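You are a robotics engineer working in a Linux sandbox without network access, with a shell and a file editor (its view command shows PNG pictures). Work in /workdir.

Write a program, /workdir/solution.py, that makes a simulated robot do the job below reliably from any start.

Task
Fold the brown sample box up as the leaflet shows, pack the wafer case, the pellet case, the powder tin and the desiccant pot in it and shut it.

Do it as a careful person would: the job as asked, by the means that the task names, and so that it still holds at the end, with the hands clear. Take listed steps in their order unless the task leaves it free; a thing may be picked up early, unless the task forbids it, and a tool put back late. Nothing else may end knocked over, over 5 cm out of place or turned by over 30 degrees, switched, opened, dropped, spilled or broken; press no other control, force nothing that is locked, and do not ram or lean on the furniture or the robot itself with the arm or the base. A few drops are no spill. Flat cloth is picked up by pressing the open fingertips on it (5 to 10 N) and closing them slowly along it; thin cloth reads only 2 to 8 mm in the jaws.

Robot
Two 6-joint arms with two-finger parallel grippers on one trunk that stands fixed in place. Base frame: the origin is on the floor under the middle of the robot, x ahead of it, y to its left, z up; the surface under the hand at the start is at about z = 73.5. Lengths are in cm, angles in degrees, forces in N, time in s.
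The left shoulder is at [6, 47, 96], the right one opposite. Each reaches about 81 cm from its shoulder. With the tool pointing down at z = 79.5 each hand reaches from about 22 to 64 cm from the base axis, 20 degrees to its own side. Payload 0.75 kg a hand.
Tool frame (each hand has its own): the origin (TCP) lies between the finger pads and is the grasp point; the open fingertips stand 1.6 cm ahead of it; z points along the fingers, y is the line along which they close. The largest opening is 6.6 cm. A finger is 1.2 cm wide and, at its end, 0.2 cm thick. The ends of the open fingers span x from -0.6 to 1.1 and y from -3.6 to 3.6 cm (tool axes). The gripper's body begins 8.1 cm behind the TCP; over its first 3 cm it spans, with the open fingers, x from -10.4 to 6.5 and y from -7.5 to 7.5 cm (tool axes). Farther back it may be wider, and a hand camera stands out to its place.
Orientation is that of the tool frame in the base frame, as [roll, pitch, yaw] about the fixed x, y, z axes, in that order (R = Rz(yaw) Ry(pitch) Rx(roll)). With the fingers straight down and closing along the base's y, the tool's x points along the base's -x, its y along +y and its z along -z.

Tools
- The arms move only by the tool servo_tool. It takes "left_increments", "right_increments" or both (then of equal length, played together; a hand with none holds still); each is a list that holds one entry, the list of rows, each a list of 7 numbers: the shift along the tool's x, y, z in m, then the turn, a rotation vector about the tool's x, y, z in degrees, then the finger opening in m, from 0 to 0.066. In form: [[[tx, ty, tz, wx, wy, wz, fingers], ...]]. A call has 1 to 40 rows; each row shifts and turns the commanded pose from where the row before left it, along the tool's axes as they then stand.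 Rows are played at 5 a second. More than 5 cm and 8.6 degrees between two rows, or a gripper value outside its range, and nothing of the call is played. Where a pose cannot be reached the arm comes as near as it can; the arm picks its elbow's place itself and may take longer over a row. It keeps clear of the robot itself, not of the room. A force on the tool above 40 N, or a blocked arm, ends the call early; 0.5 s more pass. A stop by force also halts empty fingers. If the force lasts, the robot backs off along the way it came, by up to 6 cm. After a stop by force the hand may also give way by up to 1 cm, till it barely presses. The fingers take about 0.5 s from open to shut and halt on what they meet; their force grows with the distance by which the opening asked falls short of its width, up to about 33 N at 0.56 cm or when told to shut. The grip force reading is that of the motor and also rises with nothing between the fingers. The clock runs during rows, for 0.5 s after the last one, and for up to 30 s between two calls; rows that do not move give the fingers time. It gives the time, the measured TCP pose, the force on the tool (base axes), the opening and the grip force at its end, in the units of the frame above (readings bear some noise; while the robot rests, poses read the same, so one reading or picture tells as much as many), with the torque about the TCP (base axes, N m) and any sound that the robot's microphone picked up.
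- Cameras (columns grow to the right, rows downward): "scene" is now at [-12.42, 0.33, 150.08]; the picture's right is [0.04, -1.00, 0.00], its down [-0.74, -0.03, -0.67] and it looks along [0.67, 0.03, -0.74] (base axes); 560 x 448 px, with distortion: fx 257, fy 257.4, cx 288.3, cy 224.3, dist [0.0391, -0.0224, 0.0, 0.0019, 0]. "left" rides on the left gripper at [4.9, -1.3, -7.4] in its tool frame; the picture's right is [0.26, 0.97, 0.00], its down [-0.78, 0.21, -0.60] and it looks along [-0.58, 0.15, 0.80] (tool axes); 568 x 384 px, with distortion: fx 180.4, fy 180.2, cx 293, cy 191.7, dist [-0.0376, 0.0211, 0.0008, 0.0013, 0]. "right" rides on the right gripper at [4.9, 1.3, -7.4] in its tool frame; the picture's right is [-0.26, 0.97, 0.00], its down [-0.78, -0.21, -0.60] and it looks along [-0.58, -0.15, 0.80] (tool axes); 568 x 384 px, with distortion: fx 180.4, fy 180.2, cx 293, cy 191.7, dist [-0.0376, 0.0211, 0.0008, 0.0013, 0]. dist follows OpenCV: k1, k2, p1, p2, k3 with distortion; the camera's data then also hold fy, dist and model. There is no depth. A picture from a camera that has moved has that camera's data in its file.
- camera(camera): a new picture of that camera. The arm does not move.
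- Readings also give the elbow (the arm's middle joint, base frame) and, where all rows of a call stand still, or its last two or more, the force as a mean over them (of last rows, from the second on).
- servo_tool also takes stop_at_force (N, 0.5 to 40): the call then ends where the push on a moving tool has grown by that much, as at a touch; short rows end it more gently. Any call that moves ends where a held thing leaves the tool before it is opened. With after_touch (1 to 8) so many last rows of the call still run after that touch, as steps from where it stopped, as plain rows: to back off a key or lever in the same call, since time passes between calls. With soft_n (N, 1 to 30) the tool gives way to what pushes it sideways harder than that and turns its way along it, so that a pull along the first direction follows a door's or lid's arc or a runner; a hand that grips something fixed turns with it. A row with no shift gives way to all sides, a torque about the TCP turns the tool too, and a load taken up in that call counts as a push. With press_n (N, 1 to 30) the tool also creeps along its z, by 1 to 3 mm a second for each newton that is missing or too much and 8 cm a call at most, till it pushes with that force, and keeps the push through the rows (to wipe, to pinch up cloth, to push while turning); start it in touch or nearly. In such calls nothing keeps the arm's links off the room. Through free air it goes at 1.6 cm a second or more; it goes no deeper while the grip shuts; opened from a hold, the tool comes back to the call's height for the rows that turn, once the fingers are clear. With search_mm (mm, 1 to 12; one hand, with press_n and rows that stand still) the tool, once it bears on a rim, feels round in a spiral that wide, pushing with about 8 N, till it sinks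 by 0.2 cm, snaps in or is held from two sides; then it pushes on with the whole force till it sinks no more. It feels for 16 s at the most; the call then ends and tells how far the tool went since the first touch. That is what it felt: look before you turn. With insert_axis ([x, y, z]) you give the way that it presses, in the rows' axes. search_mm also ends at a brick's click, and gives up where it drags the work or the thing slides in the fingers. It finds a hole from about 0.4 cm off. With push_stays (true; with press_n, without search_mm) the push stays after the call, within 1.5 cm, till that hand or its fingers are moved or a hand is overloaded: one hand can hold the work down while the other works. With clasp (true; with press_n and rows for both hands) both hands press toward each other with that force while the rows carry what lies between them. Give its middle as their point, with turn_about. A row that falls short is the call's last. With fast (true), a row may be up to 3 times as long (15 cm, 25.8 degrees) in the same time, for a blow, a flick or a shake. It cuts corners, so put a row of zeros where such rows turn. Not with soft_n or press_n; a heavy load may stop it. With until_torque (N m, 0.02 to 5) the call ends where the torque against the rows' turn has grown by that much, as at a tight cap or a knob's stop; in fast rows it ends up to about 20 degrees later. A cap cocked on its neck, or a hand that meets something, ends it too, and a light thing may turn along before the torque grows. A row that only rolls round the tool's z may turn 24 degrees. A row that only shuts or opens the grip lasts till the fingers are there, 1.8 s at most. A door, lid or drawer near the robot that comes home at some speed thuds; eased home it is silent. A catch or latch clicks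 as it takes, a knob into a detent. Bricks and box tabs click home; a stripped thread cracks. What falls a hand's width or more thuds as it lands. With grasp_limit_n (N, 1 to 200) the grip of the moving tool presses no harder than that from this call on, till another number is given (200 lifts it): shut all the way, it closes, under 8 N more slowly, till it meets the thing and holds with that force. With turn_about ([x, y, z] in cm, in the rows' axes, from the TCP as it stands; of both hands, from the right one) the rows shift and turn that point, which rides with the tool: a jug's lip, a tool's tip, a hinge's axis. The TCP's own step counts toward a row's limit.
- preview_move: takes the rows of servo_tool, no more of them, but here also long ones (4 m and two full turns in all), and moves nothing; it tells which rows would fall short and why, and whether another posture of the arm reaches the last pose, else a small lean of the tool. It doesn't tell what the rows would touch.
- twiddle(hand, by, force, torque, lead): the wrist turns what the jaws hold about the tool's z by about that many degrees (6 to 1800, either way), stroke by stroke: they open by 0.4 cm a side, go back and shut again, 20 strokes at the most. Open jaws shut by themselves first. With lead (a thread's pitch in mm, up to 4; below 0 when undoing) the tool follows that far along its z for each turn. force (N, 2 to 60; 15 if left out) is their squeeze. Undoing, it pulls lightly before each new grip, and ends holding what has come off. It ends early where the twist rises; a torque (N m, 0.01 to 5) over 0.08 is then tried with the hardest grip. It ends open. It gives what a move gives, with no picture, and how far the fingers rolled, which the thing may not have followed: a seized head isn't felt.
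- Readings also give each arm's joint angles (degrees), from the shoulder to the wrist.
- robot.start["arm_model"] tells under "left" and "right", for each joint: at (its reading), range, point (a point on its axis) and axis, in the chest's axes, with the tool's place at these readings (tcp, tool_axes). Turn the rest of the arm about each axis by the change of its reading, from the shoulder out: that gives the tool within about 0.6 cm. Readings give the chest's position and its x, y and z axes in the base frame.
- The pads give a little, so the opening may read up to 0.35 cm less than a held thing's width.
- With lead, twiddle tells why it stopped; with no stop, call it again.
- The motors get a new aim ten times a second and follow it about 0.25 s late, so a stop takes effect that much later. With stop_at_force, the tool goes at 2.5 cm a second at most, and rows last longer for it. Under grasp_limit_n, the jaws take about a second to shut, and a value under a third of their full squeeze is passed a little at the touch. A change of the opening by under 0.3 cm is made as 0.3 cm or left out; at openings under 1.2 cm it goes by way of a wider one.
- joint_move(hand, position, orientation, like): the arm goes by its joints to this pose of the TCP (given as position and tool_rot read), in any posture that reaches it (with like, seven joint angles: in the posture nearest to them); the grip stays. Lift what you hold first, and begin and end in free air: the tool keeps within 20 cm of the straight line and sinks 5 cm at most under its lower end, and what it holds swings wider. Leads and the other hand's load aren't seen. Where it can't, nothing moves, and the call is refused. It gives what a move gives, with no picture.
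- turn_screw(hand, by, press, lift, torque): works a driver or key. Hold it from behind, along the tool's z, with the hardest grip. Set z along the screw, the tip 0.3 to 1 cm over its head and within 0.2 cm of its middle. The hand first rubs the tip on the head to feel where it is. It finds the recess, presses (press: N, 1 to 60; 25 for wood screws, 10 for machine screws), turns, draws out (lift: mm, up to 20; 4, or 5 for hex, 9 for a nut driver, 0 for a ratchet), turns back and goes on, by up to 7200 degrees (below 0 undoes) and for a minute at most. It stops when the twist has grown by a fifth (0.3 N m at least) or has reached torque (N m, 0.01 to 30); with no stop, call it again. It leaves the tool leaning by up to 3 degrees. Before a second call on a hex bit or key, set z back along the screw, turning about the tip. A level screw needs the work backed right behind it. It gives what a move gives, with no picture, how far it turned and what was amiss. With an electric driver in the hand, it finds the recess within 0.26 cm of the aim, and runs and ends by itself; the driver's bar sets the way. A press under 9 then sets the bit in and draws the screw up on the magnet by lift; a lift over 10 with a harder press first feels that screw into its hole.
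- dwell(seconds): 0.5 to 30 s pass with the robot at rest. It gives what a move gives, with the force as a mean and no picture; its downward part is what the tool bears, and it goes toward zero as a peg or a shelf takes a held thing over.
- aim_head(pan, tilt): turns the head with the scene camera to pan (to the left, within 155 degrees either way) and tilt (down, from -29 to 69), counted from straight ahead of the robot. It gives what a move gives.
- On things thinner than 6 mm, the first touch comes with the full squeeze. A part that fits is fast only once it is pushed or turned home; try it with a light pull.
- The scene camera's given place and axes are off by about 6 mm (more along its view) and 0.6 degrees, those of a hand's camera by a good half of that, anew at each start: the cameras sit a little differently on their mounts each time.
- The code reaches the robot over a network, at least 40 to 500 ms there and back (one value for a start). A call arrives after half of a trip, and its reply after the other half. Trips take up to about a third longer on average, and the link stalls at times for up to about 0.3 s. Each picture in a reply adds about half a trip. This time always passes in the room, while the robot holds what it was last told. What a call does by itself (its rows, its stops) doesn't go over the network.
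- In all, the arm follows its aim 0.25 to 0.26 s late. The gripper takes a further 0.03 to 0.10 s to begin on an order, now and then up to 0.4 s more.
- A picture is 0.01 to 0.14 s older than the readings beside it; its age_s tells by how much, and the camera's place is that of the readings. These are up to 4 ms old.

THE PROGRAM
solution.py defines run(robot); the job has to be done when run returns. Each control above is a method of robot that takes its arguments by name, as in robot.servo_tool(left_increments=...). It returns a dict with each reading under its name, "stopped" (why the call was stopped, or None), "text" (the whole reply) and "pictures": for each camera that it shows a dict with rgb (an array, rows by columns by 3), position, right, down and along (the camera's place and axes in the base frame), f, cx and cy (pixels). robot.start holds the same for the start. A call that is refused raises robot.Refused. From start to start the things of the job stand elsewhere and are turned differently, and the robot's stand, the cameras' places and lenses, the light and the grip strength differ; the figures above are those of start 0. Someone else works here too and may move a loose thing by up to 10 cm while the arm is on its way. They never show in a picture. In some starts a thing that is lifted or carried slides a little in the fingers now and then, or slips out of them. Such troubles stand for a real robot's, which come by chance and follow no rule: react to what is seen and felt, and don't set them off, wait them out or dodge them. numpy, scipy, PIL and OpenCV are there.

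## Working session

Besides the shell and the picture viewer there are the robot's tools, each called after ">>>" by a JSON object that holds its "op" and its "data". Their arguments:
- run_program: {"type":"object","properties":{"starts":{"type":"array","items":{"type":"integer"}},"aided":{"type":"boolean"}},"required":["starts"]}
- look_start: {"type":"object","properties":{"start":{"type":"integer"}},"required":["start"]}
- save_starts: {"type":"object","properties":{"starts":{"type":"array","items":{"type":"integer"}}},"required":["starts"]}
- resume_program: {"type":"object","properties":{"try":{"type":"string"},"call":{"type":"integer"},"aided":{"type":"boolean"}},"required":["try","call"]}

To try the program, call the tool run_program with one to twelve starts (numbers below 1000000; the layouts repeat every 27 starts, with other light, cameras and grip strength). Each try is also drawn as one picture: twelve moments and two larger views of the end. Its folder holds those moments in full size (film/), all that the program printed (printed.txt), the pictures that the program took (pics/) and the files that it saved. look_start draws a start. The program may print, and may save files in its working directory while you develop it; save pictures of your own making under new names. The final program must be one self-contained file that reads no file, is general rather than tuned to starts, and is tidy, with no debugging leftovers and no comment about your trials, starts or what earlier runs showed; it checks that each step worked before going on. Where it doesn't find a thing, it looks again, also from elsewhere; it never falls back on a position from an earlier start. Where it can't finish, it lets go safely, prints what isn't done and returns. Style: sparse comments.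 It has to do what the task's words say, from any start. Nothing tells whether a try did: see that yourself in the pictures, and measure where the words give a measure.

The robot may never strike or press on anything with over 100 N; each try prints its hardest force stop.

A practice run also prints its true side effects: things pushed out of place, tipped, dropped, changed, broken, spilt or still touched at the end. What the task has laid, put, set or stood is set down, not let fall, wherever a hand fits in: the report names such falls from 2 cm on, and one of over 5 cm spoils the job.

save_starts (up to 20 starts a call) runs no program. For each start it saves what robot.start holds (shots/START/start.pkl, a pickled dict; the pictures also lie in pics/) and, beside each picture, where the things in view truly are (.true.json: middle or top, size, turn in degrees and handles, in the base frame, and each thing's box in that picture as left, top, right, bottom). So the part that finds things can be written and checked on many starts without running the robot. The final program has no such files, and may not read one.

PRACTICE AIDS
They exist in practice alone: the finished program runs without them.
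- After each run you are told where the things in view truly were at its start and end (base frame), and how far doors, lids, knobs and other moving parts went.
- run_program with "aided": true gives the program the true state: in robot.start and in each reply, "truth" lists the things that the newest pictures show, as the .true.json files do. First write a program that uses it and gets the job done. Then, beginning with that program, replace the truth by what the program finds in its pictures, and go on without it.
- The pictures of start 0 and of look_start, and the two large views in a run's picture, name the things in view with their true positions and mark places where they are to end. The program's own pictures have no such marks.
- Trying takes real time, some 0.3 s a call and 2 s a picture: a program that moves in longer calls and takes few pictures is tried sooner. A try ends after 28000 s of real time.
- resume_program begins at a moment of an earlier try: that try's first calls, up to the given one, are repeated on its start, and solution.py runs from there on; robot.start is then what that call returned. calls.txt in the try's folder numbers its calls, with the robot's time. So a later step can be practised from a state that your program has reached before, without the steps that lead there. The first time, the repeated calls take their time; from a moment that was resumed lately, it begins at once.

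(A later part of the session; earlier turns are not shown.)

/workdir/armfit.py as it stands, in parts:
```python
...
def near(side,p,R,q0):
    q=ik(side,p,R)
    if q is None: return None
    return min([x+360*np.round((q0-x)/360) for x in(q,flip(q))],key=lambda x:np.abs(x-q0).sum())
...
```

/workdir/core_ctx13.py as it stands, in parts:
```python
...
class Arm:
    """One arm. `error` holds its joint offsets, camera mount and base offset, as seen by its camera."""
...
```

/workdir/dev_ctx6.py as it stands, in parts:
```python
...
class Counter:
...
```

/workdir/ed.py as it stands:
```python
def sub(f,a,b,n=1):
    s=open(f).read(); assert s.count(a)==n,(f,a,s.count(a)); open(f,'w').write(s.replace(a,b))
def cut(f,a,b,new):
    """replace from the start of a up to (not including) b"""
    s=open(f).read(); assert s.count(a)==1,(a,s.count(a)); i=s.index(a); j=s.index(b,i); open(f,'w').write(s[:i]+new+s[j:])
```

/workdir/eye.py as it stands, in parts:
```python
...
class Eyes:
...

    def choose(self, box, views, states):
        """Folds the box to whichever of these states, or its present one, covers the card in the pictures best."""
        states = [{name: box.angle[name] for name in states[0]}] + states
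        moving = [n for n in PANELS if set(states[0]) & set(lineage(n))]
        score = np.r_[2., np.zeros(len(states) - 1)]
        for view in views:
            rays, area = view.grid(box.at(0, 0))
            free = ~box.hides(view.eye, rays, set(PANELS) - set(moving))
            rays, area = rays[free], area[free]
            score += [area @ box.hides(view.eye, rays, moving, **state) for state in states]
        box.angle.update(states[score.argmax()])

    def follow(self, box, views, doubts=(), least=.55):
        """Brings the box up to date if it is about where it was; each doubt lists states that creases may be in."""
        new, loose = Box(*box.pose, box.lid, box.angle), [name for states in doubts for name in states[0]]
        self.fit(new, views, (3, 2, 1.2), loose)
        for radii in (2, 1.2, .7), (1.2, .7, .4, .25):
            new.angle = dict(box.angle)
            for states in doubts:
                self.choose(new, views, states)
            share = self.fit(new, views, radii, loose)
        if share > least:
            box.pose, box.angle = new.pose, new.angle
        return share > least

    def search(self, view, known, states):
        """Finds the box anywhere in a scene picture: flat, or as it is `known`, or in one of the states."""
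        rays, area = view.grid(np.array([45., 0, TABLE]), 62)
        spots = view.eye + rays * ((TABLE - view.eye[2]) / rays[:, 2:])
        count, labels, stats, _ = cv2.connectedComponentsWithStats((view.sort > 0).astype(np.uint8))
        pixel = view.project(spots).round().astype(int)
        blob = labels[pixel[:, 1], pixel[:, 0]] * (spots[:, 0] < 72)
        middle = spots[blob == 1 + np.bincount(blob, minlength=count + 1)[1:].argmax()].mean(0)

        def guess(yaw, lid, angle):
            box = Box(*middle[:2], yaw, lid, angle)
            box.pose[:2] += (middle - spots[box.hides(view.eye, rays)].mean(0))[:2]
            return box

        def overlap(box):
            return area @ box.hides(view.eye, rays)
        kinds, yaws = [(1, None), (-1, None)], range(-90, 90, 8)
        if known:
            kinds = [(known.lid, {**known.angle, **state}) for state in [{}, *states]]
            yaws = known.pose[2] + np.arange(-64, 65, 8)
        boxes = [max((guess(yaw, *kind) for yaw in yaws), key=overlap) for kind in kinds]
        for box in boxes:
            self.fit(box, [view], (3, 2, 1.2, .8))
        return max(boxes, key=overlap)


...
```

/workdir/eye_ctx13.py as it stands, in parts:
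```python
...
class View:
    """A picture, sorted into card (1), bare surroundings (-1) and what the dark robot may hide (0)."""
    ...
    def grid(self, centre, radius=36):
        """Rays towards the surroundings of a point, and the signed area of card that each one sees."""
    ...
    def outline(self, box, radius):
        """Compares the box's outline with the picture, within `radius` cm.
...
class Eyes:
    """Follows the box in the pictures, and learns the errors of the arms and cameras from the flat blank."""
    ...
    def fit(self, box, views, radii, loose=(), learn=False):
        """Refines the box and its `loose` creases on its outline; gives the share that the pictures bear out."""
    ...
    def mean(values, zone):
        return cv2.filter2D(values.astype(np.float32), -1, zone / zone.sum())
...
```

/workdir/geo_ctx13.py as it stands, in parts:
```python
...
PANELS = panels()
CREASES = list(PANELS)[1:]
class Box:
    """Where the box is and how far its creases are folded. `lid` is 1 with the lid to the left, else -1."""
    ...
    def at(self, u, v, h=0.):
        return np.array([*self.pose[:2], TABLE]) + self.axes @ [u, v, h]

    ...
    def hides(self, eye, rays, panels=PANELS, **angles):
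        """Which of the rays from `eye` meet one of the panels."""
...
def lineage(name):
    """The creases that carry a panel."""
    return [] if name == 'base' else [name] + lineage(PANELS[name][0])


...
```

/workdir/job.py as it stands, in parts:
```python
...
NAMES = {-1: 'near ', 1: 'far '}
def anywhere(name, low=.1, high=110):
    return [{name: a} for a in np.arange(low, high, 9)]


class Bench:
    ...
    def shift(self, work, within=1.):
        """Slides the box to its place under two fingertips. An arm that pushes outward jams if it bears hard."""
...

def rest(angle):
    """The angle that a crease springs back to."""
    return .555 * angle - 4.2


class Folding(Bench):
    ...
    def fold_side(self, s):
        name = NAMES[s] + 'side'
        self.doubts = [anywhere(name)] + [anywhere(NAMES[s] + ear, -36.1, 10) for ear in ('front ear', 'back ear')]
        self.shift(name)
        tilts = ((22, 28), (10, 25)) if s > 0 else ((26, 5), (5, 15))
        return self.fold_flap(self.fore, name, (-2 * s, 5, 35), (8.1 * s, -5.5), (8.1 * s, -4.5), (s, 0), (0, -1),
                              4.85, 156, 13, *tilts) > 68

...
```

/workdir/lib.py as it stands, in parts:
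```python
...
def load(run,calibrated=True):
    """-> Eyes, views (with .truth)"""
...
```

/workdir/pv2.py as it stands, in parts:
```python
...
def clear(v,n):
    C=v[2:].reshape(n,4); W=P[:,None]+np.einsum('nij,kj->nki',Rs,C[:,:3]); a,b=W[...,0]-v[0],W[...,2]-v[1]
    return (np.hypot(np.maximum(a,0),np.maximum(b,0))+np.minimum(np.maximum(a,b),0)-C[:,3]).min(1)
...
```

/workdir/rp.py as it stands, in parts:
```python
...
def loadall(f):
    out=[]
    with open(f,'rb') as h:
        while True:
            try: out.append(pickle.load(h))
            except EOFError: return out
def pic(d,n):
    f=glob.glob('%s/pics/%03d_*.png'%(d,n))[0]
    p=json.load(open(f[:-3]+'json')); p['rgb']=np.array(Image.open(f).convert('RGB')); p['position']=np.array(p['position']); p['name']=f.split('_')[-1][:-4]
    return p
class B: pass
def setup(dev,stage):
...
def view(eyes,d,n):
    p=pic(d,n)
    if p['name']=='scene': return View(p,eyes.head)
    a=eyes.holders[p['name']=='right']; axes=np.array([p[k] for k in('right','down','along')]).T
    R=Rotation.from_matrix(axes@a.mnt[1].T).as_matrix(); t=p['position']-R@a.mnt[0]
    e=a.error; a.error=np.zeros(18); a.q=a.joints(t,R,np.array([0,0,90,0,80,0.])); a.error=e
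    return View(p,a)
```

```bash
cd /workdir && cat > ev.py <<'E'
"""looks of dev runs, with truth"""
from rp import *
def true_angles(truth,lid,n0):
    T={t['name']:t for t in truth}; out={}
    for n in CREASES:
        w=n.split(); k=' '.join(w[1:]) if len(w)>1 else n
        r='brown sample box '+((('left ','right ')[(w[0]=='far')==(lid>0)]) if len(w)>1 else '')+{'front':'front wall','top':'wall top','inner':'inner wall','back':'back wall','flap':'lid flap','wing':'lid wing'}.get(k,k)
        if r in T and T[r]['t']>=n0: out[n]=T[r]['now']
    return out
def looks(run):
    vs=loadall(run+'/views.pkl'); nums=sorted(int(f.split('/')[-1][:3]) for f in glob.glob(run+'/pics/*.png') if not f.split('/')[-1].startswith('000'))
    if len(vs)!=len(nums): return
    for i in range(20,len(vs)-2):
        t=vs[i:i+3]
        if [v['name'] for v in t]==['left','right','scene'] and t[2]['n']-t[0]['n']==2 and 'doubts' in t[0] and t[0]['doubts']:
            yield run,[{k:v[k] for k in('name','q','error')} for v in t],nums[i:i+3],t[0]['box'],t[0]['doubts'],true_angles(t[2]['truth'],t[0]['box'][1],t[0]['n']-1)
def build(L):
    run,t,nums,b,doubts,A=L
    body=B(); body.robot=None; body.arms=[]
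    for v in t[:2]:
        a=Arm.__new__(Arm); a.name=v['name']; a.sign=-1 if a.name=='left' else 1; a.shoulder=np.array([6.,-47.*a.sign,96.]); a.q=v['q']; a.error=v['error']; body.arms.append(a)
    eyes=Eyes(body); eyes.head.error=t[2]['error']
    return eyes,[View(pic(run,n),h) for n,h in zip(nums,eyes.holders)],Box(*b[0],b[1],b[2])
if __name__=='__main__':
    out=[]
    for run in sorted(glob.glob('runs/*/views.pkl')):
        run=run[:-10]
        if run[5:8] in('039','042','045','051','053','061'):
            l=list(looks(run)); out+=l; print(run[5:],len(l),end='; ')
    pickle.dump(out,open('v/looks.pkl','wb'))
    from collections import Counter
    print(Counter(tuple(tuple(s[0]) for s in L[4]) for L in out))
E
python3 ev.py; sed -n 286,420p job.py
```

```text
039_start54 32; 039_start55 26; 039_start58 38; 039_start66 19; 039_start75 22; 039_start79 28; 042_start54 31; 042_start58 28; 042_start66 17; 042_start75 19; 042_start77 28; 042_start79 30; 045_start109 30; 045_start110 26; 045_start111 28; 045_start113 36; 045_start114 30; 045_start116 41; 045_start117 18; 045_start118 34; 045_start119 28; 045_start121 26; 045_start122 25; 045_start123 17; 051_start135 25; 051_start139 27; 051_start142 25; 051_start147 26; 051_start151 28; 051_start152 29; 051_start153 34; 051_start154 27; 051_start155 29; 051_start156 26; 051_start157 26; 051_start158 28; 053_start163 17; 061_start191 7; 061_start199 7; 061_start202 8; Counter({(('far wing',),): 175, (('near side',), ('near front ear',), ('near back ear',)): 167, (('far side',), ('far front ear',), ('far back ear',)): 167, (('front', 'top', 'inner'), ('near side',), ('far side',)): 158, (('back', 'lid'),): 102, (('near wing',),): 100, (('near side',), ('far side',), ('far back ear',), ('near back ear',)): 66, (('flap',),):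 55, (('near side',), ('far side',), ('far front ear',), ('near front ear',)): 36})
    def fold_ear(self, arm, s, top):
        end, name = (1, NAMES[s] + 'back ear') if arm is self.aft else (-1, NAMES[s] + 'front ear')
        side = {NAMES[s] + 'side': max(self.box.angle[NAMES[s] + 'side'], 80)}
        start = 50 if self.box.angle[name] > 70 else -60

        def spot(a):
            return self.box.on(name, [s * 11.1, end * 11.4, -.5], **side, **{name: a})
        ways = self.rise(arm, 8) + [Way(spot(start) + 5 * UP, self.across(arm, 30, -15 if s > 0 else 0), 0),
                                    Way(spot(start), step=1.5)]
        self.move((arm, ways + [Way(spot(a), step=1.2) for a in np.arange(top, start, -21)[::-1]]))
        self.move((arm, [Way(spot(a), step=2) for a in np.linspace(150, 65, 5)] + [Way(spot(65) + 5 * UP)]))
        self.box.angle[name] = 84

    def nudge(self, s):
        """Takes up the slack that folding the ears has left in a side's crease."""
        name = NAMES[s] + 'side'

        def spot(a, clear=.4):
            return self.box.on(name, [s * 12, -4.5, -clear], **{name: a})
        self.move((self.fore, self.rise(self.fore, 8) + [
            Way(spot(55, 2.6) + 5 * UP, self.across(self.fore, 25, -6 * s), 0), Way(spot(55, 2.6) + UP, step=1.5),
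            Way(spot(75), step=1.5), Way(spot(97), step=.6), Way(spot(65, 1), step=1), Way(spot(65, 1) + 5 * UP)]))

    def fold_ears(self, which):
        names = {s: NAMES[s] + which + ' ear' for s in (1, -1)}
        self.doubts = [anywhere(side + 'side', 55, 100) for side in NAMES.values()]
        self.doubts += [anywhere(name, -36.1, 100) for name in names.values()]
        self.shift('walls', 1.5)
        back = which == 'back'
        self.move(self.prop(self.fore, 0, -5, 35) if back else self.prop(self.aft, 0, 3.3, 35))
        for s, name in names.items():
            if self.box.angle[name] < 60:
                self.fold_ear(self.aft if back else self.fore, s, 170)
                if not back:
                    self.nudge(s)
        self.part()
        angle = self.look()
        return min(angle[name] for name in names.values()) >= 60

    def brace(self):
        """Clamps the near side and bears down, which holds the box and stops the front wall."""
        arm, at = self.aft, self.box.at
        self.move((arm, self.rise(arm, 9) + [
            Way(at(-10, 2, 8), self.across(arm, 32, -15), 5), Way(at(-8.9, 1, 2.8), step=1.5),
            Way(at(-8.4, .5, 1.3), gap=3, rows=2), Way(gap=0, rows=6), Way(rows=2),
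            Way(at(-8.2, .5, .6), push=-18 * UP, rows=4)]), grasp_limit_n=25)

    def stand_side(self):
        arm = self.aft
        self.move((arm, [Way(self.box.at(-8.1, .5, .6), self.across(arm, 32, 1), push=arm.push, rows=6)]))

    def on_wall(self, front, top, inner, tilt, gap, force, towards=1, r=3.4, clear=0., step=.8):
        """A fingertip on the outer face of the inner wall, r from its crease."""
        V, R, a = self.axes()[1], self.along(self.fore, tilt), front + top + inner
        return Way(self.box.on('inner', [3.5, -13.2 - r, -.25 - clear], front=front, top=top, inner=inner), R, gap,
                   force * (cos(a) * UP + sin(a) * V), step=step, point=finger(R, towards * V, gap))

    def raise_front(self):
        """Lifts the front wall by the inner wall's edge, and creases the wall's top.

        A short lever sees to it that the top's crease gives, and not the inner wall's beside it."""
        arm, at, V = self.fore, self.box.at, self.axes()[1]

        def push(front, top, force, gap=6.6, r=1.6, **options):
            return self.on_wall(front, top, 11, 32, gap, force, -1, r, **options)
        ways = self.go_under(arm, self.box.on('inner', [3.5, -17.8, -CARD / 2]), -V, self.along(arm, 32), 4)
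        self.move((arm, ways + [push(8, 2, 1, 4, 3.6), push(24, 3, 1, 4, 2.8), push(45, 4, 1.5, 5), push(78, 6, 2)]))
        self.stand_side()
        self.move((arm, [push(90, 20, 6, step=.4), push(90, 52, 7, step=.4)]))
        self.move((arm, [push(90, 72, 8, step=.3), push(89, 92, 9, step=.3), push(89, 92, 9)]))
        self.move((arm, [push(88, 55, 1), push(75, 40, 0, step=1.2), push(36, 36, 0, clear=1, step=1.5),
                         push(36, 36, 0, r=6.5, clear=1, step=2), Way(at(3.5, -18, 10))]))

    def roll_front(self):
        """Rolls the inner wall over the ears and down, till the fingers are astride the double wall."""
        arm, push = self.fore, self.on_wall
        self.move((arm, [push(40, 30, 10, 42, 4.5, 0, clear=2, step=2), push(47, 40, 10, 42, 4.5, 0),
                         push(70, 50, 12, 40, 5, 2), push(88, 55, 15, 32, 6, 4)]), grasp_limit_n=200)
        for way in push(88, 80, 20, 20, 6, 6), push(85, 90, 35, 10, 5, 7), push(87, 90, 58, 3, 3.2, 7):
            self.move((arm, [way]))

    def roll_again(self):
        """The same for an inner wall that is bent already: the fingers hold it open till the front wall is up.

        Else it would drag an ear inward and stay stuck on it."""
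        arm, V, front = self.fore, self.axes()[1], self.box.angle['front']

        def push(front, r, tilt, gap, inward, down=0, back=0):
            R = self.along(arm, tilt)
            return Way(self.box.on('front', [3.5, -7.68 - r, -.15], front=front) - back * R[:, 2], R, gap,
                       inward * V - down * UP, step=2 if back else .6, rows=3, point=finger(R, -V, gap))
        self.move((arm, [push(front - 14, 3.8, 22, 6.6, 0, back=7), push(front - 14, 3.8, 22, 6.6, 0, back=.2),
                         push(front, 4, 20, 4.2, 1), push(90, 4.6, 12, 3.8, 7)]), grasp_limit_n=200)
        for way in (push(90, 4.6, 12, 6.6, 7), push(90, 4.6, 55, 6.6, 7), push(90, 2.8, 44, 5, 5),
                    push(88, 2.4, 16, 4.6, 2, 5), push(87, 2.1, 3, 3.2, 0, 6)):
            self.move((arm, [way]))

    def seat_front(self):
        """Squeezes the double wall by its foot, and presses it down till its tabs click into their slots.

        The inner wall goes down if the outer pad slips, or else as the hand tilts."""
        arm, at, V, heard = self.fore, self.box.at, self.axes()[1], self.body.clicks
        R, lift, press = self.along(arm, 0), 2 * V + 3 * UP, 2 * V - 22 * UP
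        if arm.opening > 2.8:      # the inner wall may be stuck on the ears, and only a squeeze takes it past them
            self.move((arm, [Way(at(3.5, -7.1, 2.4), R, 1.3, -5 * UP, rows=6), Way(push=-5 * UP, rows=2)]))
        for squeeze, tilt in (14, 0), (200, -15), (200, -15):
            if arm.opening > 3 or self.body.clicks >= heard + 2:
                break
            if arm.opening > 1.3:
                self.move((arm, [Way(at(3.5, -6.8, .9), R, 2.8, rows=2, step=.6)]))
            self.move((arm, [Way(at(3.5, -7.33, 1), R, 0, 2 * V, rows=4), Way(at(3.5, -7.33, 1.7), push=lift, rows=3),
                             Way(push=lift, rows=2)]), grasp_limit_n=200)
            if arm.opening < 1.3:
                self.move((arm, [Way(at(3.5, -7.33, .8), push=press, rows=6),
                                 Way(R=self.along(arm, tilt), push=press, rows=6, point=np.zeros(3))]),
                          firm=True, grasp_limit_n=squeeze)
        self.move((arm, [Way(push=-4 * UP, rows=2), Way(gap=arm.opening + 2, rows=4), Way(at(3.5, -7.33, 8))]))

    def locked(self):
        angle = self.box.angle
        return angle['front'] > 78 and angle['top'] + angle['inner'] > 150

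    def lock_front(self):
        arm, locked = self.fore, self.locked()
        self.doubts = [FRONT] + [anywhere(side + 'side', 45, 100) for side in NAMES.values()]
        if self.box.angle['front'] < 12:
            self.shift('walls', 1.5)
            if not self.start_flap(arm, FRONT[1], (0, -13.2), (0, -1), (-1, 0), 4.6, 42):
                return False
        self.move((arm, [Way(self.box.at(3.5, -19, 10), self.along(arm, 32))]))
        self.brace()
        rolled = self.tries > 0 and self.box.angle['top'] + self.box.angle['inner'] > 70
        if self.box.angle['top'] < 20 and not rolled:
            self.raise_front()
            if self.look(FRONT[4])['front'] < 25:
```

```bash
cd /workdir && cat > rp5.py <<'E'
from rp import *
def D(s): return [anywhere(NAMES[s]+'side')] + [anywhere(NAMES[s] + ear, -36.1, 10) for ear in ('front ear', 'back ear')]
for s,ns in ('199',(145,158,170,182)),('191',(173,190,202,214,226)),('202',(138,151,163,175,187)):
  dev='runs/061_start'+s; d='runs/060_start'+s
  st,eyes,vs=setup(dev,('fold_side',1)); b=vs[-1]['box']
  for n in ns:
    views=[view(eyes,d,k) for k in(n-2,n-1,n)]
    for a,e in (.1,.1),(9,9),(15,.1),(60,.1),(78,-12):
        box=Box(*b[0],b[1],b[2]); box.angle.update({'far side':a,'far front ear':e,'far back ear':e}); loose=['far side','far front ear','far back ear']
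        eyes.fit(box,views,(3,2,1.2),[]); eyes.fit(box,views,(2,1.2,.7),loose); share=eyes.fit(box,views,(1.2,.7,.4,.25),loose)
        ar=[]; met=[]
        for v in views:
            rays,area=v.grid(box.at(0,0)); ar.append(area@box.hides(v.eye,rays)); o=v.outline(box,.25); met.append(((o[4]&o[5]).sum(),(o[4]&~o[5]).sum()))
        print(s,n,a,[round(float(v),1) for k,v in box.angle.items() if k in loose],'share %.3f'%share,'area %.0f'%sum(ar),np.round(ar),np.array(met).sum(0))
    print()
E
python3 rp5.py
```

```text
199 145 0.1 [13.5, -0.8, 0.2] share 0.938 area 3587 [1782. 1017.  789.] [422   8]
199 145 9 [13.5, -0.8, 0.4] share 0.938 area 3588 [1782. 1017.  789.] [422   8]
199 145 15 [13.6, -0.9, 0.0] share 0.938 area 3587 [1782. 1017.  788.] [422   8]
199 145 60 [68.2, -5.7, -2.2] share 0.889 area 3558 [1764. 1007.  787.] [400  30]
199 145 78 [69.9, -9.5, -6.1] share 0.872 area 3556 [1764. 1007.  786.] [400  39]

199 158 0.1 [6.4, 10.9, 9.5] share 0.912 area 3565 [1789.  998.  779.] [425  22]
199 158 9 [6.1, 13.3, 12.4] share 0.911 area 3567 [1789.  998.  780.] [442  22]
199 158 15 [6.5, 10.8, 9.7] share 0.912 area 3565 [1789.  998.  779.] [426  21]
199 158 60 [77.0, -12.9, -12.3] share 0.938 area 3579 [1796. 1002.  781.] [469  10]
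199 158 78 [77.0, -12.9, -13.0] share 0.937 area 3579 [1796. 1002.  781.] [473  13]

199 170 0.1 [0.3, 13.9, 6.9] share 0.902 area 3524 [1757.  993.  773.] [426  25]
199 170 9 [-0.0, 17.0, 17.7] share 0.911 area 3522 [1755.  992.  775.] [459  25]
199 170 15 [0.3, 14.1, 10.5] share 0.902 area 3525 [1758.  993.  774.] [439  26]
199 170 60 [82.6, -18.8, -18.3] share 0.947 area 3538 [1764.  996.  778.] [501   8]
199 170 78 [82.7, -18.9, -18.8] share 0.947 area 3537 [1764.  995.  778.] [502   8]

199 182 0.1 [-0.2, 15.3, 14.9] share 0.917 area 3516 [1761.  982.  773.] [467  22]
199 182 9 [-0.5, 17.7, 19.0] share 0.919 area 3516 [1760.  982.  775.] [475  22]
199 182 15 [-0.1, 15.4, 15.9] share 0.917 area 3516 [1761.  982.  774.] [467  23]
199 182 60 [82.6, -18.7, -18.4] share 0.941 area 3525 [1766.  986.  773.] [505  13]
199 182 78 [82.6, -18.8, -18.8] share 0.939 area 3523 [1765.  986.  773.] [505  13]

191 173 0.1 [4.5, -0.7, -0.1] share 0.929 area 3555 [1782. 1009.  764.] [402  11]
191 173 9 [4.5, -0.6, 0.1] share 0.929 area 3555 [1781. 1009.  764.] [402  11]
191 173 15 [4.5, -0.7, -0.1] share 0.929 area 3555 [1781. 1009.  764.] [402  11]
191 173 60 [78.2, -5.8, 3.7] share 0.860 area 3516 [1753. 1002.  761.] [376  41]
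191 173 78 [79.6, -8.1, -2.7] share 0.852 area 3521 [1758. 1000.  763.] [375  45]

191 190 0.1 [15.5, -0.6, 0.8] share 0.938 area 3601 [1805. 1022.  774.] [395   6]
191 190 9 [15.4, -0.6, 0.9] share 0.936 area 3601 [1805. 1021.  774.] [394   7]
191 190 15 [15.6, -0.7, 0.6] share 0.938 area 3601 [1805. 1022.  774.] [396   6]
191 190 60 [67.1, -7.6, -4.5] share 0.878 area 3570 [1786. 1016.  769.] [375  31]
191 190 78 [68.6, -9.6, -6.0] share 0.860 area 3570 [1788. 1013.  769.] [374  40]

191 202 0.1 [6.9, 8.9, 11.4] share 0.897 area 3576 [1815.  995.  767.] [395  26]
191 202 9 [6.1, 13.1, 13.2] share 0.897 area 3578 [1816.  995.  767.] [411  26]
191 202 15 [7.0, 9.4, 11.6] share 0.898 area 3576 [1814.  995.  767.] [397  26]
191 202 60 [77.7, -14.2, -13.1] share 0.924 area 3592 [1823. 1000.  769.] [436  15]
191 202 78 [77.7, -14.3, -13.7] share 0.928 area 3591 [1823. 1001.  767.] [438  15]

191 214 0.1 [5.8, 10.4, 12.2] share 0.906 area 3562 [1802.  996.  765.] [414  23]
191 214 9 [5.3, 14.1, 13.7] share 0.905 area 3561 [1802.  994.  765.] [428  25]
191 214 15 [5.9, 10.5, 12.3] share 0.905 area 3562 [1802.  995.  765.] [413  23]
191 214 60 [77.9, -14.0, -12.8] share 0.935 area 3573 [1806. 1002.  764.] [446  12]
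191 214 78 [77.9, -14.2, -13.6] share 0.936 area 3571 [1805. 1001.  764.] [451  12]

191 226 0.1 [5.7, 9.2, 12.8] share 0.904 area 3575 [1800. 1009.  765.] [404  23]
191 226 9 [5.2, 12.3, 14.5] share 0.903 area 3576 [1801. 1010.  765.] [416  25]
191 226 15 [6.0, 9.0, 12.8] share 0.906 area 3575 [1801. 1009.  765.] [406  22]
191 226 60 [78.0, -13.9, -12.9] share 0.930 area 3590 [1810. 1013.  767.] [436  13]
191 226 78 [78.1, -14.0, -13.4] share 0.930 area 3589 [1809. 1012.  767.] [438  12]

202 138 0.1 [14.9, -0.6, 1.2] share 0.943 area 3645 [1774.  996.  874.] [449   7]
202 138 9 [14.8, -0.6, 1.4] share 0.941 area 3645 [1774.  997.  874.] [449   7]
202 138 15 [14.9, -0.7, 1.1] share 0.943 area 3644 [1774.  996.  874.] [450   7]
202 138 60 [66.6, -5.3, -5.1] share 0.901 area 3616 [1752.  993.  872.] [425  27]
202 138 78 [68.6, -9.5, -7.1] share 0.890 area 3620 [1755.  992.  873.] [429  33]

202 151 0.1 [9.8, 9.2, 12.7] share 0.908 area 3600 [1780.  965.  855.] [444  23]
202 151 9 [8.7, 12.7, 15.7] share 0.913 area 3600 [1778.  966.  856.] [462  24]
202 151 15 [10.1, 9.1, 13.1] share 0.910 area 3601 [1780.  965.  855.] [447  23]
202 151 60 [77.6, -17.0, -16.1] share 0.941 area 3619 [1789.  972.  858.] [506  12]
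202 151 78 [77.6, -17.1, -16.3] share 0.941 area 3619 [1789.  972.  858.] [506  12]

202 163 0.1 [3.2, 10.3, 10.0] share 0.832 area 3514 [1749.  943.  822.] [402  61]
202 163 9 [2.3, 23.9, 25.3] share 0.868 area 3525 [1746.  949.  830.] [464  49]
202 163 15 [3.4, 12.1, 12.7] share 0.828 area 3516 [1750.  944.  822.] [412  64]
202 163 60 [84.8, -29.9, -30.3] share 0.922 area 3571 [1769.  960.  842.] [516  25]
202 163 78 [84.9, -30.8, -32.1] share 0.927 area 3571 [1768.  960.  842.] [520  22]

202 175 0.1 [2.2, 8.8, 21.6] share 0.836 area 3519 [1728.  956.  836.] [425  61]
202 175 9 [2.1, 15.5, 26.8] share 0.836 area 3524 [1725.  959.  841.] [442  65]
202 175 15 [2.4, 9.2, 23.4] share 0.839 area 3523 [1730.  956.  837.] [430  62]
202 175 60 [84.8, -29.9, -30.0] share 0.931 area 3563 [1740.  976.  846.] [512  19]
202 175 78 [84.7, -31.3, -31.6] share 0.929 area 3563 [1740.  976.  847.] [514  18]

202 187 0.1 [2.9, 8.9, 19.4] share 0.839 area 3523 [1738.  956.  828.] [424  61]
202 187 9 [2.6, 13.7, 26.6] share 0.842 area 3528 [1737.  959.  832.] [441  62]
202 187 15 [3.1, 9.4, 21.2] share 0.835 area 3524 [1740.  956.  828.] [425  62]
202 187 60 [84.8, -29.6, -28.9] share 0.924 area 3565 [1748.  974.  843.] [500  22]
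202 187 78 [84.8, -30.5, -31.6] share 0.926 area 3567 [1748.  975.  844.] [502  21]
```

```bash
cd /workdir && python3 - <<'E'
from ed import *
cut('eye.py','    def choose(self, box, views, states):','    def search(self, view, known, states):','''    def choose(self, box, views, states):
        """The state in which the box covers the card in the pictures best; the first one if in doubt."""
        moving = [n for n in PANELS if set(states[0]) & set(lineage(n))]
        score = np.r_[2., np.zeros(len(states) - 1)]
        for view in views:
            rays, area = view.grid(box.at(0, 0))
            free = ~box.hides(view.eye, rays, set(PANELS) - set(moving))
            rays, area = rays[free], area[free]
            score += [area @ box.hides(view.eye, rays, moving, **state) for state in states]
        return states[score.argmax()]

    def refine(self, near, views, doubts, angle):
        """The best fit that one state out of each doubt leads to, and the share that the pictures bear out."""
        box, loose = Box(*near.pose, near.lid), [name for states in doubts for name in states[0]]
        for radii in (2, 1.2, .7), (1.2, .7, .4, .25):
            box.angle = dict(angle)
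            for states in doubts:
                box.angle.update(self.choose(box, views, states))
            share = self.fit(box, views, radii, loose)
        return box, share

    def follow(self, box, views, doubts=(), least=.55):
        """Brings the box up to date if it is about where it was; each doubt lists states that creases may be in."""
        new = Box(*box.pose, box.lid, box.angle)
        self.fit(new, views, (3, 2, 1.2), [name for states in doubts for name in states[0]])
        doubts = [[{name: box.angle[name] for name in states[0]}] + states for states in doubts]
        new, share = self.refine(new, views, doubts, box.angle)
        if doubts:      # a flap that leans towards the cameras has much the outline of one that leans away
            others = [state for state in doubts[0] if max(abs(a - new.angle[name]) for name, a in state.items()) > 35]
            rival, rival_share = self.refine(new, views, [others, *doubts[1:]], box.angle) if others else (None, 0)
            if rival_share > share + .008:
                new, share = rival, rival_share
        if share > least:
            box.pose, box.angle = new.pose, new.angle
        return share > least

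''')
E
grep -n "choose" *.py | grep -v "_ctx\|final_\|solution" ; cat > ev2.py <<'E'
from ev import *
import time
part=int(sys.argv[1]); Ls=pickle.load(open('v/looks.pkl','rb'))
_r=Eyes.refine; LOG=[]
def refine(self,*a):
    r=_r(self,*a); LOG.append((dict(r[0].angle),r[1])); return r
Eyes.refine=refine
out=[]
for i,L in list(enumerate(Ls))[part::2]:
    eyes,views,box=build(L); LOG.clear(); t=time.process_time()
    eyes.follow(box,views,L[4]); out.append((i,list(LOG),time.process_time()-t))
pickle.dump(out,open('v/ev%d.pkl'%part,'wb'))
E
export OMP_NUM_THREADS=1 OPENBLAS_NUM_THREADS=1; (time python3 ev2.py 0) 2>&1 | tail -4 & python3 ev2.py 1; wait
```

```text
eye.py:198:    def choose(self, box, views, states):
eye.py:215:                box.angle.update(self.choose(box, views, states))

real	5m30.565s
user	5m20.417s
sys	0m2.292s
```

```bash
cd /workdir && cat > ev3.py <<'E'
import pickle,numpy as np
from collections import defaultdict
Ls=pickle.load(open('v/looks.pkl','rb')); R=sorted(pickle.load(open('v/ev0.pkl','rb'))+pickle.load(open('v/ev1.pkl','rb')),key=lambda r:r[0])
S=defaultdict(list); print('time',np.mean([r[2] for r in R]),np.max([r[2] for r in R]))
for i,log,t in R:
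    run,_,nums,b,doubts,A=Ls[i]; names=list(doubts[0][0]); key=names[0]+str(len(doubts))
    def err(a): return max([abs(a[n]-A[n]) for n in names if n in A],default=-1)
    if len(log)<2: S[key].append((np.nan,0)); continue
    (a,s),(r,rs)=log; differ=max(abs(a[n]-r[n]) for n in names)>12
    S[key].append((rs-s if differ else np.nan,err(a)>15))
    if differ and rs>s-.008 or err(a)>20 or rs>s+.008:
        print(run[5:],nums[0],key,'true',[round(A[n]) if n in A else None for n in names],'prior',[round(b[2][n]) for n in names],'first',[round(a[n]) for n in names],'%.3f'%s,'rival',[round(r[n]) for n in names],'%.3f'%rs,'TAKEN'*bool(rs>s+.008))
for k,v in S.items():
    d=np.array([x[0] for x in v]); d=d[~np.isnan(d)]
    print(k,len(v),len(d),np.percentile(d,[50,90,99,100]).round(3) if len(d) else '')
E
python3 ev3.py
```

```text
time 0.5263304677777774 0.8193101689999907
039_start54 59 near side3 true [0] prior [0] first [0] 0.942 rival [14] 0.935 
039_start54 66 near side3 true [0] prior [0] first [0] 0.943 rival [12] 0.944 
039_start54 276 far wing1 true [7] prior [0] first [0] 0.955 rival [19] 0.953 
039_start55 274 far wing1 true [8] prior [0] first [0] 0.957 rival [18] 0.955 
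039_start55 308 near wing1 true [1] prior [0] first [0] 0.959 rival [19] 0.957 
039_start58 205 near side4 true [None] prior [81] first [55] 0.403 rival [93] 0.396 
039_start66 310 front3 true [52, 14, 70] prior [90, 88, 92] first [49, 50, 34] 0.956 rival [20, 3, 7] 0.755 
039_start66 330 front3 true [53, 14, 70] prior [48, 50, 35] first [50, 48, 37] 0.949 rival [91, 88, 92] 0.626 
039_start75 63 near side3 true [0] prior [0] first [0] 0.940 rival [12] 0.940 
039_start75 243 front3 true [37, 7, 23] prior [37, 33, 6] first [36, 28, 3] 0.820 rival [40, 42, 57] 0.571 
039_start79 436 front3 true [52, 14, 71] prior [49, 38, 56] first [49, 34, 53] 0.935 rival [49, 36, 10] 0.836 
042_start54 59 near side3 true [0] prior [0] first [0] 0.946 rival [12] 0.946 
042_start54 66 near side3 true [0] prior [0] first [0] 0.944 rival [13] 0.944 
042_start54 87 near side3 true [6] prior [0] first [0] 0.940 rival [13] 0.938 
042_start54 95 near side3 true [6] prior [0] first [0] 0.941 rival [14] 0.946 
042_start54 233 front3 true [50, 28, 19] prior [37, 33, 6] first [49, 41, 23] 0.805 rival [48, 45, 62] 0.808 
042_start54 285 far wing1 true [6] prior [0] first [0] 0.948 rival [20] 0.942 
042_start54 320 near wing1 true [1] prior [0] first [0] 0.957 rival [18] 0.954 
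042_start54 326 near wing1 true [1] prior [0] first [0] 0.959 rival [18] 0.959 
042_start54 341 near wing1 true [3] prior [0] first [0] 0.958 rival [17] 0.958 
042_start54 358 near wing1 true [18] prior [14] first [18] 0.956 rival [32] 0.958 
042_start58 226 front3 true [50, 46, 2] prior [37, 33, 6] first [49, 45, 22] 0.794 rival [49, 46, 61] 0.819 TAKEN
042_start58 297 near wing1 true [1] prior [0] first [0] 0.953 rival [17] 0.953 
042_start58 303 near wing1 true [1] prior [0] first [0] 0.952 rival [14] 0.953 
042_start58 319 near wing1 true [16] prior [14] first [18] 0.954 rival [32] 0.946 
042_start75 64 near side3 true [0] prior [0] first [0] 0.942 rival [12] 0.949 
042_start77 57 near side3 true [0] prior [0] first [0] 0.947 rival [13] 0.940 
042_start77 133 far side3 true [75] prior [78] first [76] 0.874 rival [17] 0.890 TAKEN
042_start77 188 front3 true [49, 45, 2] prior [37, 33, 6] first [46, 42, 23] 0.830 rival [46, 45, 62] 0.857 TAKEN
042_start77 341 near wing1 true [1] prior [0] first [0] 0.954 rival [17] 0.956 
042_start77 357 near wing1 true [17] prior [14] first [16] 0.954 rival [29] 0.954 
042_start79 193 front3 true [49, 42, 8] prior [37, 33, 6] first [48, 42, 22] 0.843 rival [47, 46, 62] 0.843 
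042_start79 259 far wing1 true [11] prior [0] first [0] 0.931 rival [17] 0.931 
042_start79 294 near wing1 true [1] prior [0] first [0] 0.959 rival [18] 0.957 
042_start79 343 near wing1 true [9] prior [14] first [10] 0.961 rival [24] 0.963 
045_start109 308 near wing1 true [3] prior [0] first [0] 0.964 rival [19] 0.965 
045_start110 300 near wing1 true [0] prior [0] first [0] 0.949 rival [17] 0.947 
045_start110 317 near wing1 true [16] prior [14] first [16] 0.947 rival [33] 0.941 
045_start111 248 front3 true [50, 46, 4] prior [37, 33, 6] first [50, 43, 22] 0.866 rival [49, 46, 61] 0.872 
045_start111 332 near wing1 true [16] prior [14] first [17] 0.964 rival [31] 0.963 
045_start113 67 near side3 true [None] prior [0] first [0] 0.944 rival [12] 0.944 
045_start113 201 front3 true [49, 45, 2] prior [37, 33, 6] first [46, 41, 23] 0.824 rival [46, 44, 62] 0.877 TAKEN
045_start113 327 near wing1 true [1] prior [0] first [0] 0.961 rival [17] 0.961 
045_start113 333 near wing1 true [1] prior [0] first [0] 0.962 rival [18] 0.962 
045_start113 339 near wing1 true [1] prior [0] first [0] 0.963 rival [17] 0.963 
045_start113 355 near wing1 true [15] prior [14] first [16] 0.960 rival [31] 0.955 
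045_start113 514 back1 true [31, 50] prior [90, 90] first [66, 56] 0.257 rival [40, 3] 0.202 
045_start113 553 back1 true [None, 52] prior [90, 90] first [51, 48] 0.615 rival [46, 13] 0.653 TAKEN
045_start114 227 front3 true [48, 45, 2] prior [37, 33, 6] first [48, 43, 22] 0.870 rival [48, 46, 62] 0.864 
045_start114 310 near wing1 true [0] prior [0] first [0] 0.967 rival [18] 0.967 
045_start114 323 near wing1 true [0] prior [0] first [0] 0.965 rival [18] 0.966 
045_start114 336 near wing1 true [0] prior [0] first [0] 0.961 rival [18] 0.961 
045_start114 352 near wing1 true [14] prior [14] first [15] 0.965 rival [31] 0.965 
045_start116 53 near side3 true [0] prior [0] first [0] 0.944 rival [12] 0.946 
045_start116 60 near side3 true [0] prior [0] first [0] 0.946 rival [12] 0.948 
045_start116 348 near wing1 true [0] prior [0] first [0] 0.949 rival [19] 0.948 
045_start116 362 near wing1 true [4] prior [0] first [0] 0.946 rival [18] 0.947 
045_start116 378 near wing1 true [18] prior [14] first [18] 0.946 rival [33] 0.946 
045_start116 531 back1 true [37, 52] prior [90, 90] first [61, 55] 0.237 rival [42, 4] 0.180 
045_start116 553 back1 true [30, 51] prior [90, 90] first [67, 57] 0.313 rival [42, 4] 0.217 
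045_start117 74 near side3 true [0] prior [0] first [0] 0.942 rival [13] 0.944 
045_start118 347 near wing1 true [1] prior [0] first [0] 0.962 rival [17] 0.959 
045_start119 203 front3 true [49, 44, 2] prior [37, 33, 6] first [47, 42, 23] 0.851 rival [47, 45, 62] 0.853 
045_start119 301 near wing1 true [0] prior [0] first [0] 0.962 rival [17] 0.962 
045_start119 307 near wing1 true [0] prior [0] first [0] 0.964 rival [16] 0.962 
045_start119 322 near wing1 true [7] prior [0] first [8] 0.963 rival [21] 0.960 
045_start121 202 front3 true [48, 42, 11] prior [37, 33, 6] first [48, 44, 22] 0.832 rival [48, 47, 61] 0.842 TAKEN
045_start121 302 near wing1 true [1] prior [0] first [0] 0.964 rival [17] 0.962 
045_start122 189 front3 true [50, 48, 6] prior [37, 33, 6] first [51, 44, 21] 0.820 rival [50, 47, 61] 0.825 
045_start122 279 near wing1 true [1] prior [0] first [0] 0.961 rival [16] 0.963 
045_start123 72 near side3 true [0] prior [0] first [0] 0.941 rival [12] 0.943 
045_start123 200 front3 true [49, 43, 7] prior [37, 33, 6] first [48, 44, 22] 0.854 rival [48, 47, 61] 0.850 
051_start135 264 near wing1 true [1] prior [0] first [0] 0.961 rival [15] 0.961 
051_start139 64 near side3 true [0] prior [0] first [0] 0.943 rival [13] 0.941 
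051_start139 209 front3 true [49, 46, 10] prior [37, 33, 6] first [50, 44, 22] 0.786 rival [50, 47, 61] 0.818 TAKEN
051_start139 308 near wing1 true [1] prior [0] first [0] 0.964 rival [17] 0.964 
051_start142 77 near side3 true [8] prior [0] first [0] 0.944 rival [12] 0.947 
051_start142 206 front3 true [50, 45, 3] prior [37, 33, 6] first [49, 43, 22] 0.853 rival [49, 45, 61] 0.862 TAKEN
051_start142 279 near wing1 true [0] prior [0] first [0] 0.962 rival [17] 0.964 
051_start147 247 near wing1 true [0] prior [0] first [0] 0.942 rival [16] 0.945 
051_start147 264 near wing1 true [16] prior [14] first [17] 0.941 rival [30] 0.938 
051_start147 397 back1 true [44, 20] prior [90, 90] first [64, 53] 0.258 rival [40, 4] 0.278 TAKEN
051_start151 223 front3 true [49, 34, 11] prior [37, 33, 6] first [46, 41, 24] 0.828 rival [45, 45, 63] 0.829 
051_start151 299 near wing1 true [1] prior [0] first [0] 0.959 rival [16] 0.958 
051_start151 313 near wing1 true [3] prior [0] first [5] 0.959 rival [23] 0.959 
051_start152 229 front3 true [49, 42, 7] prior [37, 33, 6] first [49, 43, 21] 0.850 rival [48, 46, 61] 0.863 TAKEN
051_start152 321 near wing1 true [1] prior [0] first [0] 0.959 rival [18] 0.959 
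051_start152 327 near wing1 true [1] prior [0] first [0] 0.960 rival [16] 0.958 
051_start153 68 near side3 true [None] prior [0] first [0] 0.939 rival [14] 0.941 
051_start153 84 near side3 true [0] prior [0] first [0] 0.937 rival [15] 0.930 
051_start153 115 near side3 true [2] prior [0] first [0] 0.935 rival [13] 0.943 
051_start153 122 near side3 true [2] prior [0] first [0] 0.940 rival [13] 0.938 
051_start153 258 front3 true [50, 45, 3] prior [37, 33, 6] first [48, 42, 23] 0.845 rival [48, 45, 61] 0.844 
051_start153 362 far wing1 true [5] prior [0] first [0] 0.965 rival [18] 0.960 
051_start153 401 near wing1 true [1] prior [0] first [0] 0.956 rival [19] 0.956 
051_start154 223 front3 true [49, 43, 6] prior [37, 33, 6] first [48, 44, 23] 0.824 rival [49, 46, 61] 0.821 
051_start154 295 near wing1 true [0] prior [0] first [0] 0.952 rival [17] 0.952 
051_start154 310 near wing1 true [10] prior [0] first [0] 0.951 rival [17] 0.950 
051_start155 61 near side3 true [0] prior [0] first [0] 0.942 rival [13] 0.942 
051_start155 207 front3 true [49, 44, 6] prior [37, 33, 6] first [48, 45, 23] 0.845 rival [48, 47, 61] 0.868 TAKEN
051_start155 309 near wing1 true [1] prior [0] first [0] 0.963 rival [17] 0.963 
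051_start155 315 near wing1 true [1] prior [0] first [0] 0.960 rival [17] 0.962 
051_start155 329 near wing1 true [6] prior [0] first [0] 0.961 rival [17] 0.961 
051_start156 64 near side3 true [0] prior [0] first [0] 0.942 rival [13] 0.945 
051_start156 83 near side3 true [0] prior [0] first [0] 0.938 rival [12] 0.946 TAKEN
051_start156 209 front3 true [49, 42, 10] prior [37, 33, 6] first [49, 44, 22] 0.861 rival [48, 47, 62] 0.860 
051_start156 286 near wing1 true [1] prior [0] first [0] 0.961 rival [18] 0.964 
051_start157 191 front3 true [49, 42, 11] prior [37, 33, 6] first [49, 43, 21] 0.833 rival [49, 46, 60] 0.836 
051_start157 264 near wing1 true [0] prior [0] first [0] 0.964 rival [15] 0.963 
051_start157 278 near wing1 true [6] prior [0] first [0] 0.958 rival [15] 0.956 
051_start158 58 near side3 true [0] prior [0] first [0] 0.946 rival [12] 0.941 
051_start158 295 near wing1 true [0] prior [0] first [0] 0.952 rival [18] 0.955 
053_start163 89 near side3 true [0] prior [0] first [80] 0.123 rival [48] 0.109 
053_start163 129 near side3 true [11] prior [0] first [0] 0.941 rival [16] 0.941 
053_start163 270 front3 true [49, 43, 4] prior [37, 33, 6] first [46, 41, 23] 0.883 rival [46, 45, 62] 0.877 
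061_start191 83 near side3 true [0] prior [0] first [0] 0.940 rival [13] 0.937 
061_start199 68 near side3 true [0] prior [0] first [0] 0.947 rival [12] 0.943 
061_start202 66 near side3 true [0] prior [0] first [0] 0.940 rival [13] 0.935 
near side3 167 120 [-0.074  0.     0.008  0.008]
far side3 167 167 [-0.046 -0.021 -0.012  0.017]
near side4 102 3 [-0.026 -0.011 -0.008 -0.007]
front3 158 158 [-0.278 -0.001  0.029  0.053]
far wing1 175 175 [-0.05  -0.022 -0.002 -0.   ]
near wing1 100 100 [-0.006  0.001  0.003  0.003]
flap1 55 35 [-0.106 -0.034 -0.026 -0.023]
back1 102 102 [-0.282 -0.194  0.019  0.037]
```

```bash
cd /workdir && python3 - <<'E'
from ed import *
cut('eye.py','        if doubts:      # a flap that leans','        if share > least:\n            box.pose, box.angle = new.pose','''        for states in doubts[:1]:      # a flap that leans towards the cameras looks much like one that leans away
            name = next(iter(states[0]))
            others = [state for state in states if abs(state[name] - new.angle[name]) > 40]
            rival, rival_share = self.refine(new, views, [others, *doubts[1:]], box.angle) if others else (new, 0)
            if rival_share > share and abs(rival.angle[name] - new.angle[name]) > 30:
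                new, share = rival, rival_share
''')
sub('job.py',"""        self.doubts = [anywhere(name)] + [anywhere(NAMES[s] + ear, -36.1, 10) for ear in ('front ear', 'back ear')]
        self.shift(name)
        tilts = ((22, 28), (10, 25))""","""        self.doubts = [side_states(s)]
        self.shift(name)
        tilts = ((22, 28), (10, 25))""")
sub('job.py','''def rest(angle):''','''def side_states(s):
    """A side that stands up has been bent right over, and so has pressed its ears outward."""
    return [{NAMES[s] + 'side': a, NAMES[s] + 'front ear': ear, NAMES[s] + 'back ear': ear}
            for a in np.arange(.1, 100, 7) for ear in ((-1, -11, -21, -31) if a > 60 else (0,))]


def rest(angle):''')
E
cat > ev2.py <<'E'
from ev import *
import time
part=int(sys.argv[1]); Ls=pickle.load(open('v/looks.pkl','rb'))
_r=Eyes.refine; LOG=[]
def refine(self,*a):
    r=_r(self,*a); LOG.append((dict(r[0].angle),r[1])); return r
Eyes.refine=refine
out=[]
for i,L in list(enumerate(Ls))[part::2]:
    doubts=L[4]; name=next(iter(doubts[0][0]))
    side=len(doubts)==3 and 'side' in name
    if not side and name!='far wing': continue
    if side: doubts=[side_states(1 if 'far' in name else -1)]
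    eyes,views,box=build(L)
    for prior in None,.1,78 if side else 90:
        if prior and name=='near side' and i%3: continue
        b=Box(*box.pose,box.lid,box.angle); LOG.clear(); t=time.process_time()
        if prior: b.angle[name]=prior
        ok=eyes.follow(b,views,doubts); out.append((i,prior,name,ok,dict(b.angle),list(LOG),time.process_time()-t))
pickle.dump(out,open('v/ev%d.pkl'%part,'wb'))
E
cat > ev3.py <<'E'
import pickle,numpy as np
from collections import defaultdict
Ls=pickle.load(open('v/looks.pkl','rb')); R=sorted(pickle.load(open('v/ev0.pkl','rb'))+pickle.load(open('v/ev1.pkl','rb')),key=lambda r:r[0])
S=defaultdict(list); print('time',np.mean([r[-1] for r in R]),np.max([r[-1] for r in R]))
for i,prior,name,ok,fin,log,t in R:
    run,_,nums,b,doubts,A=Ls[i]; names=[s for d in doubts for s in d[0]]
    if len(log)<2 or name not in A: continue
    (a,s),(r,rs)=log; differ=abs(a[name]-r[name])>30
    S[name].append((abs(rs-s) if differ else np.nan,abs(fin[name]-A[name]),max(abs(fin[n]-A[n]) for n in names if n in A)))
    if differ and rs>s-.012 or abs(fin[name]-A[name])>12:
        print(run[5:],nums[0],name,'true',[round(A[n]) if n in A else None for n in names],'prior',prior,'first',[round(a[n]) for n in names],'%.3f'%s,'rival',[round(r[n]) for n in names],'%.3f'%rs,'->',round(fin[name]),ok)
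for k,v in S.items():
    v=np.array(v); d=v[:,0]; d=d[~np.isnan(d)]
    print(k,len(v),len(d),np.percentile(d,[0,1,10,50]).round(3) if len(d) else '',np.percentile(v[:,1:],[50,90,99,100],axis=0).T.round(1))
E
export OMP_NUM_THREADS=1 OPENBLAS_NUM_THREADS=1; (time python3 ev2.py 0) 2>&1 | tail -4 & python3 ev2.py 1; wait; python3 ev3.py | tail -70
```

```text
real	5m23.984s
user	5m18.801s
sys	0m1.113s
time 0.4530929084280213 0.5724581000000057
042_start77 133 far side true [75, -7, None] prior None first [76, 0, 0] 0.874 rival [20, 0, 0] 0.887 -> 20 True
042_start77 133 far side true [75, -7, None] prior 78 first [76, 0, 0] 0.874 rival [20, 0, 0] 0.887 -> 20 True
045_start118 139 far side true [74, -8, None] prior 78 first [76, 0, 0] 0.917 rival [17, 0, 0] 0.913 -> 76 True
045_start119 131 far side true [75, -10, None] prior None first [77, -11, -12] 0.940 rival [15, 0, 0] 0.931 -> 77 True
045_start119 131 far side true [75, -10, None] prior 0.1 first [77, -11, -12] 0.940 rival [15, 0, 0] 0.933 -> 77 True
045_start119 131 far side true [75, -10, None] prior 78 first [77, -11, -12] 0.940 rival [15, 0, 0] 0.933 -> 77 True
053_start163 89 near side true [0, 0, 0] prior None first [98, -11, -12] 0.109 rival [57, 0, 0] 0.111 -> 0 False
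053_start163 89 near side true [0, 0, 0] prior 0.1 first [98, -11, -12] 0.109 rival [57, 0, 0] 0.114 -> 0 False
053_start163 89 near side true [0, 0, 0] prior 78 first [98, -11, -12] 0.119 rival [57, 0, 0] 0.131 -> 78 False
near side 261 148 [0.002 0.008 0.065 0.116] [[ 0.3  2.3  9.7 78. ]
 [ 0.5  2.4  9.7 78. ]]
far side 120 117 [0.004 0.006 0.014 0.024] [[ 1.9  2.7 45.1 54.9]
 [ 2.2  2.8 45.9 54.9]]
far wing 525 525 [0.016 0.018 0.03  0.05 ] [[ 0.6  1.7  4.5 10.7]
 [ 0.6  1.7  4.5 10.7]]
```

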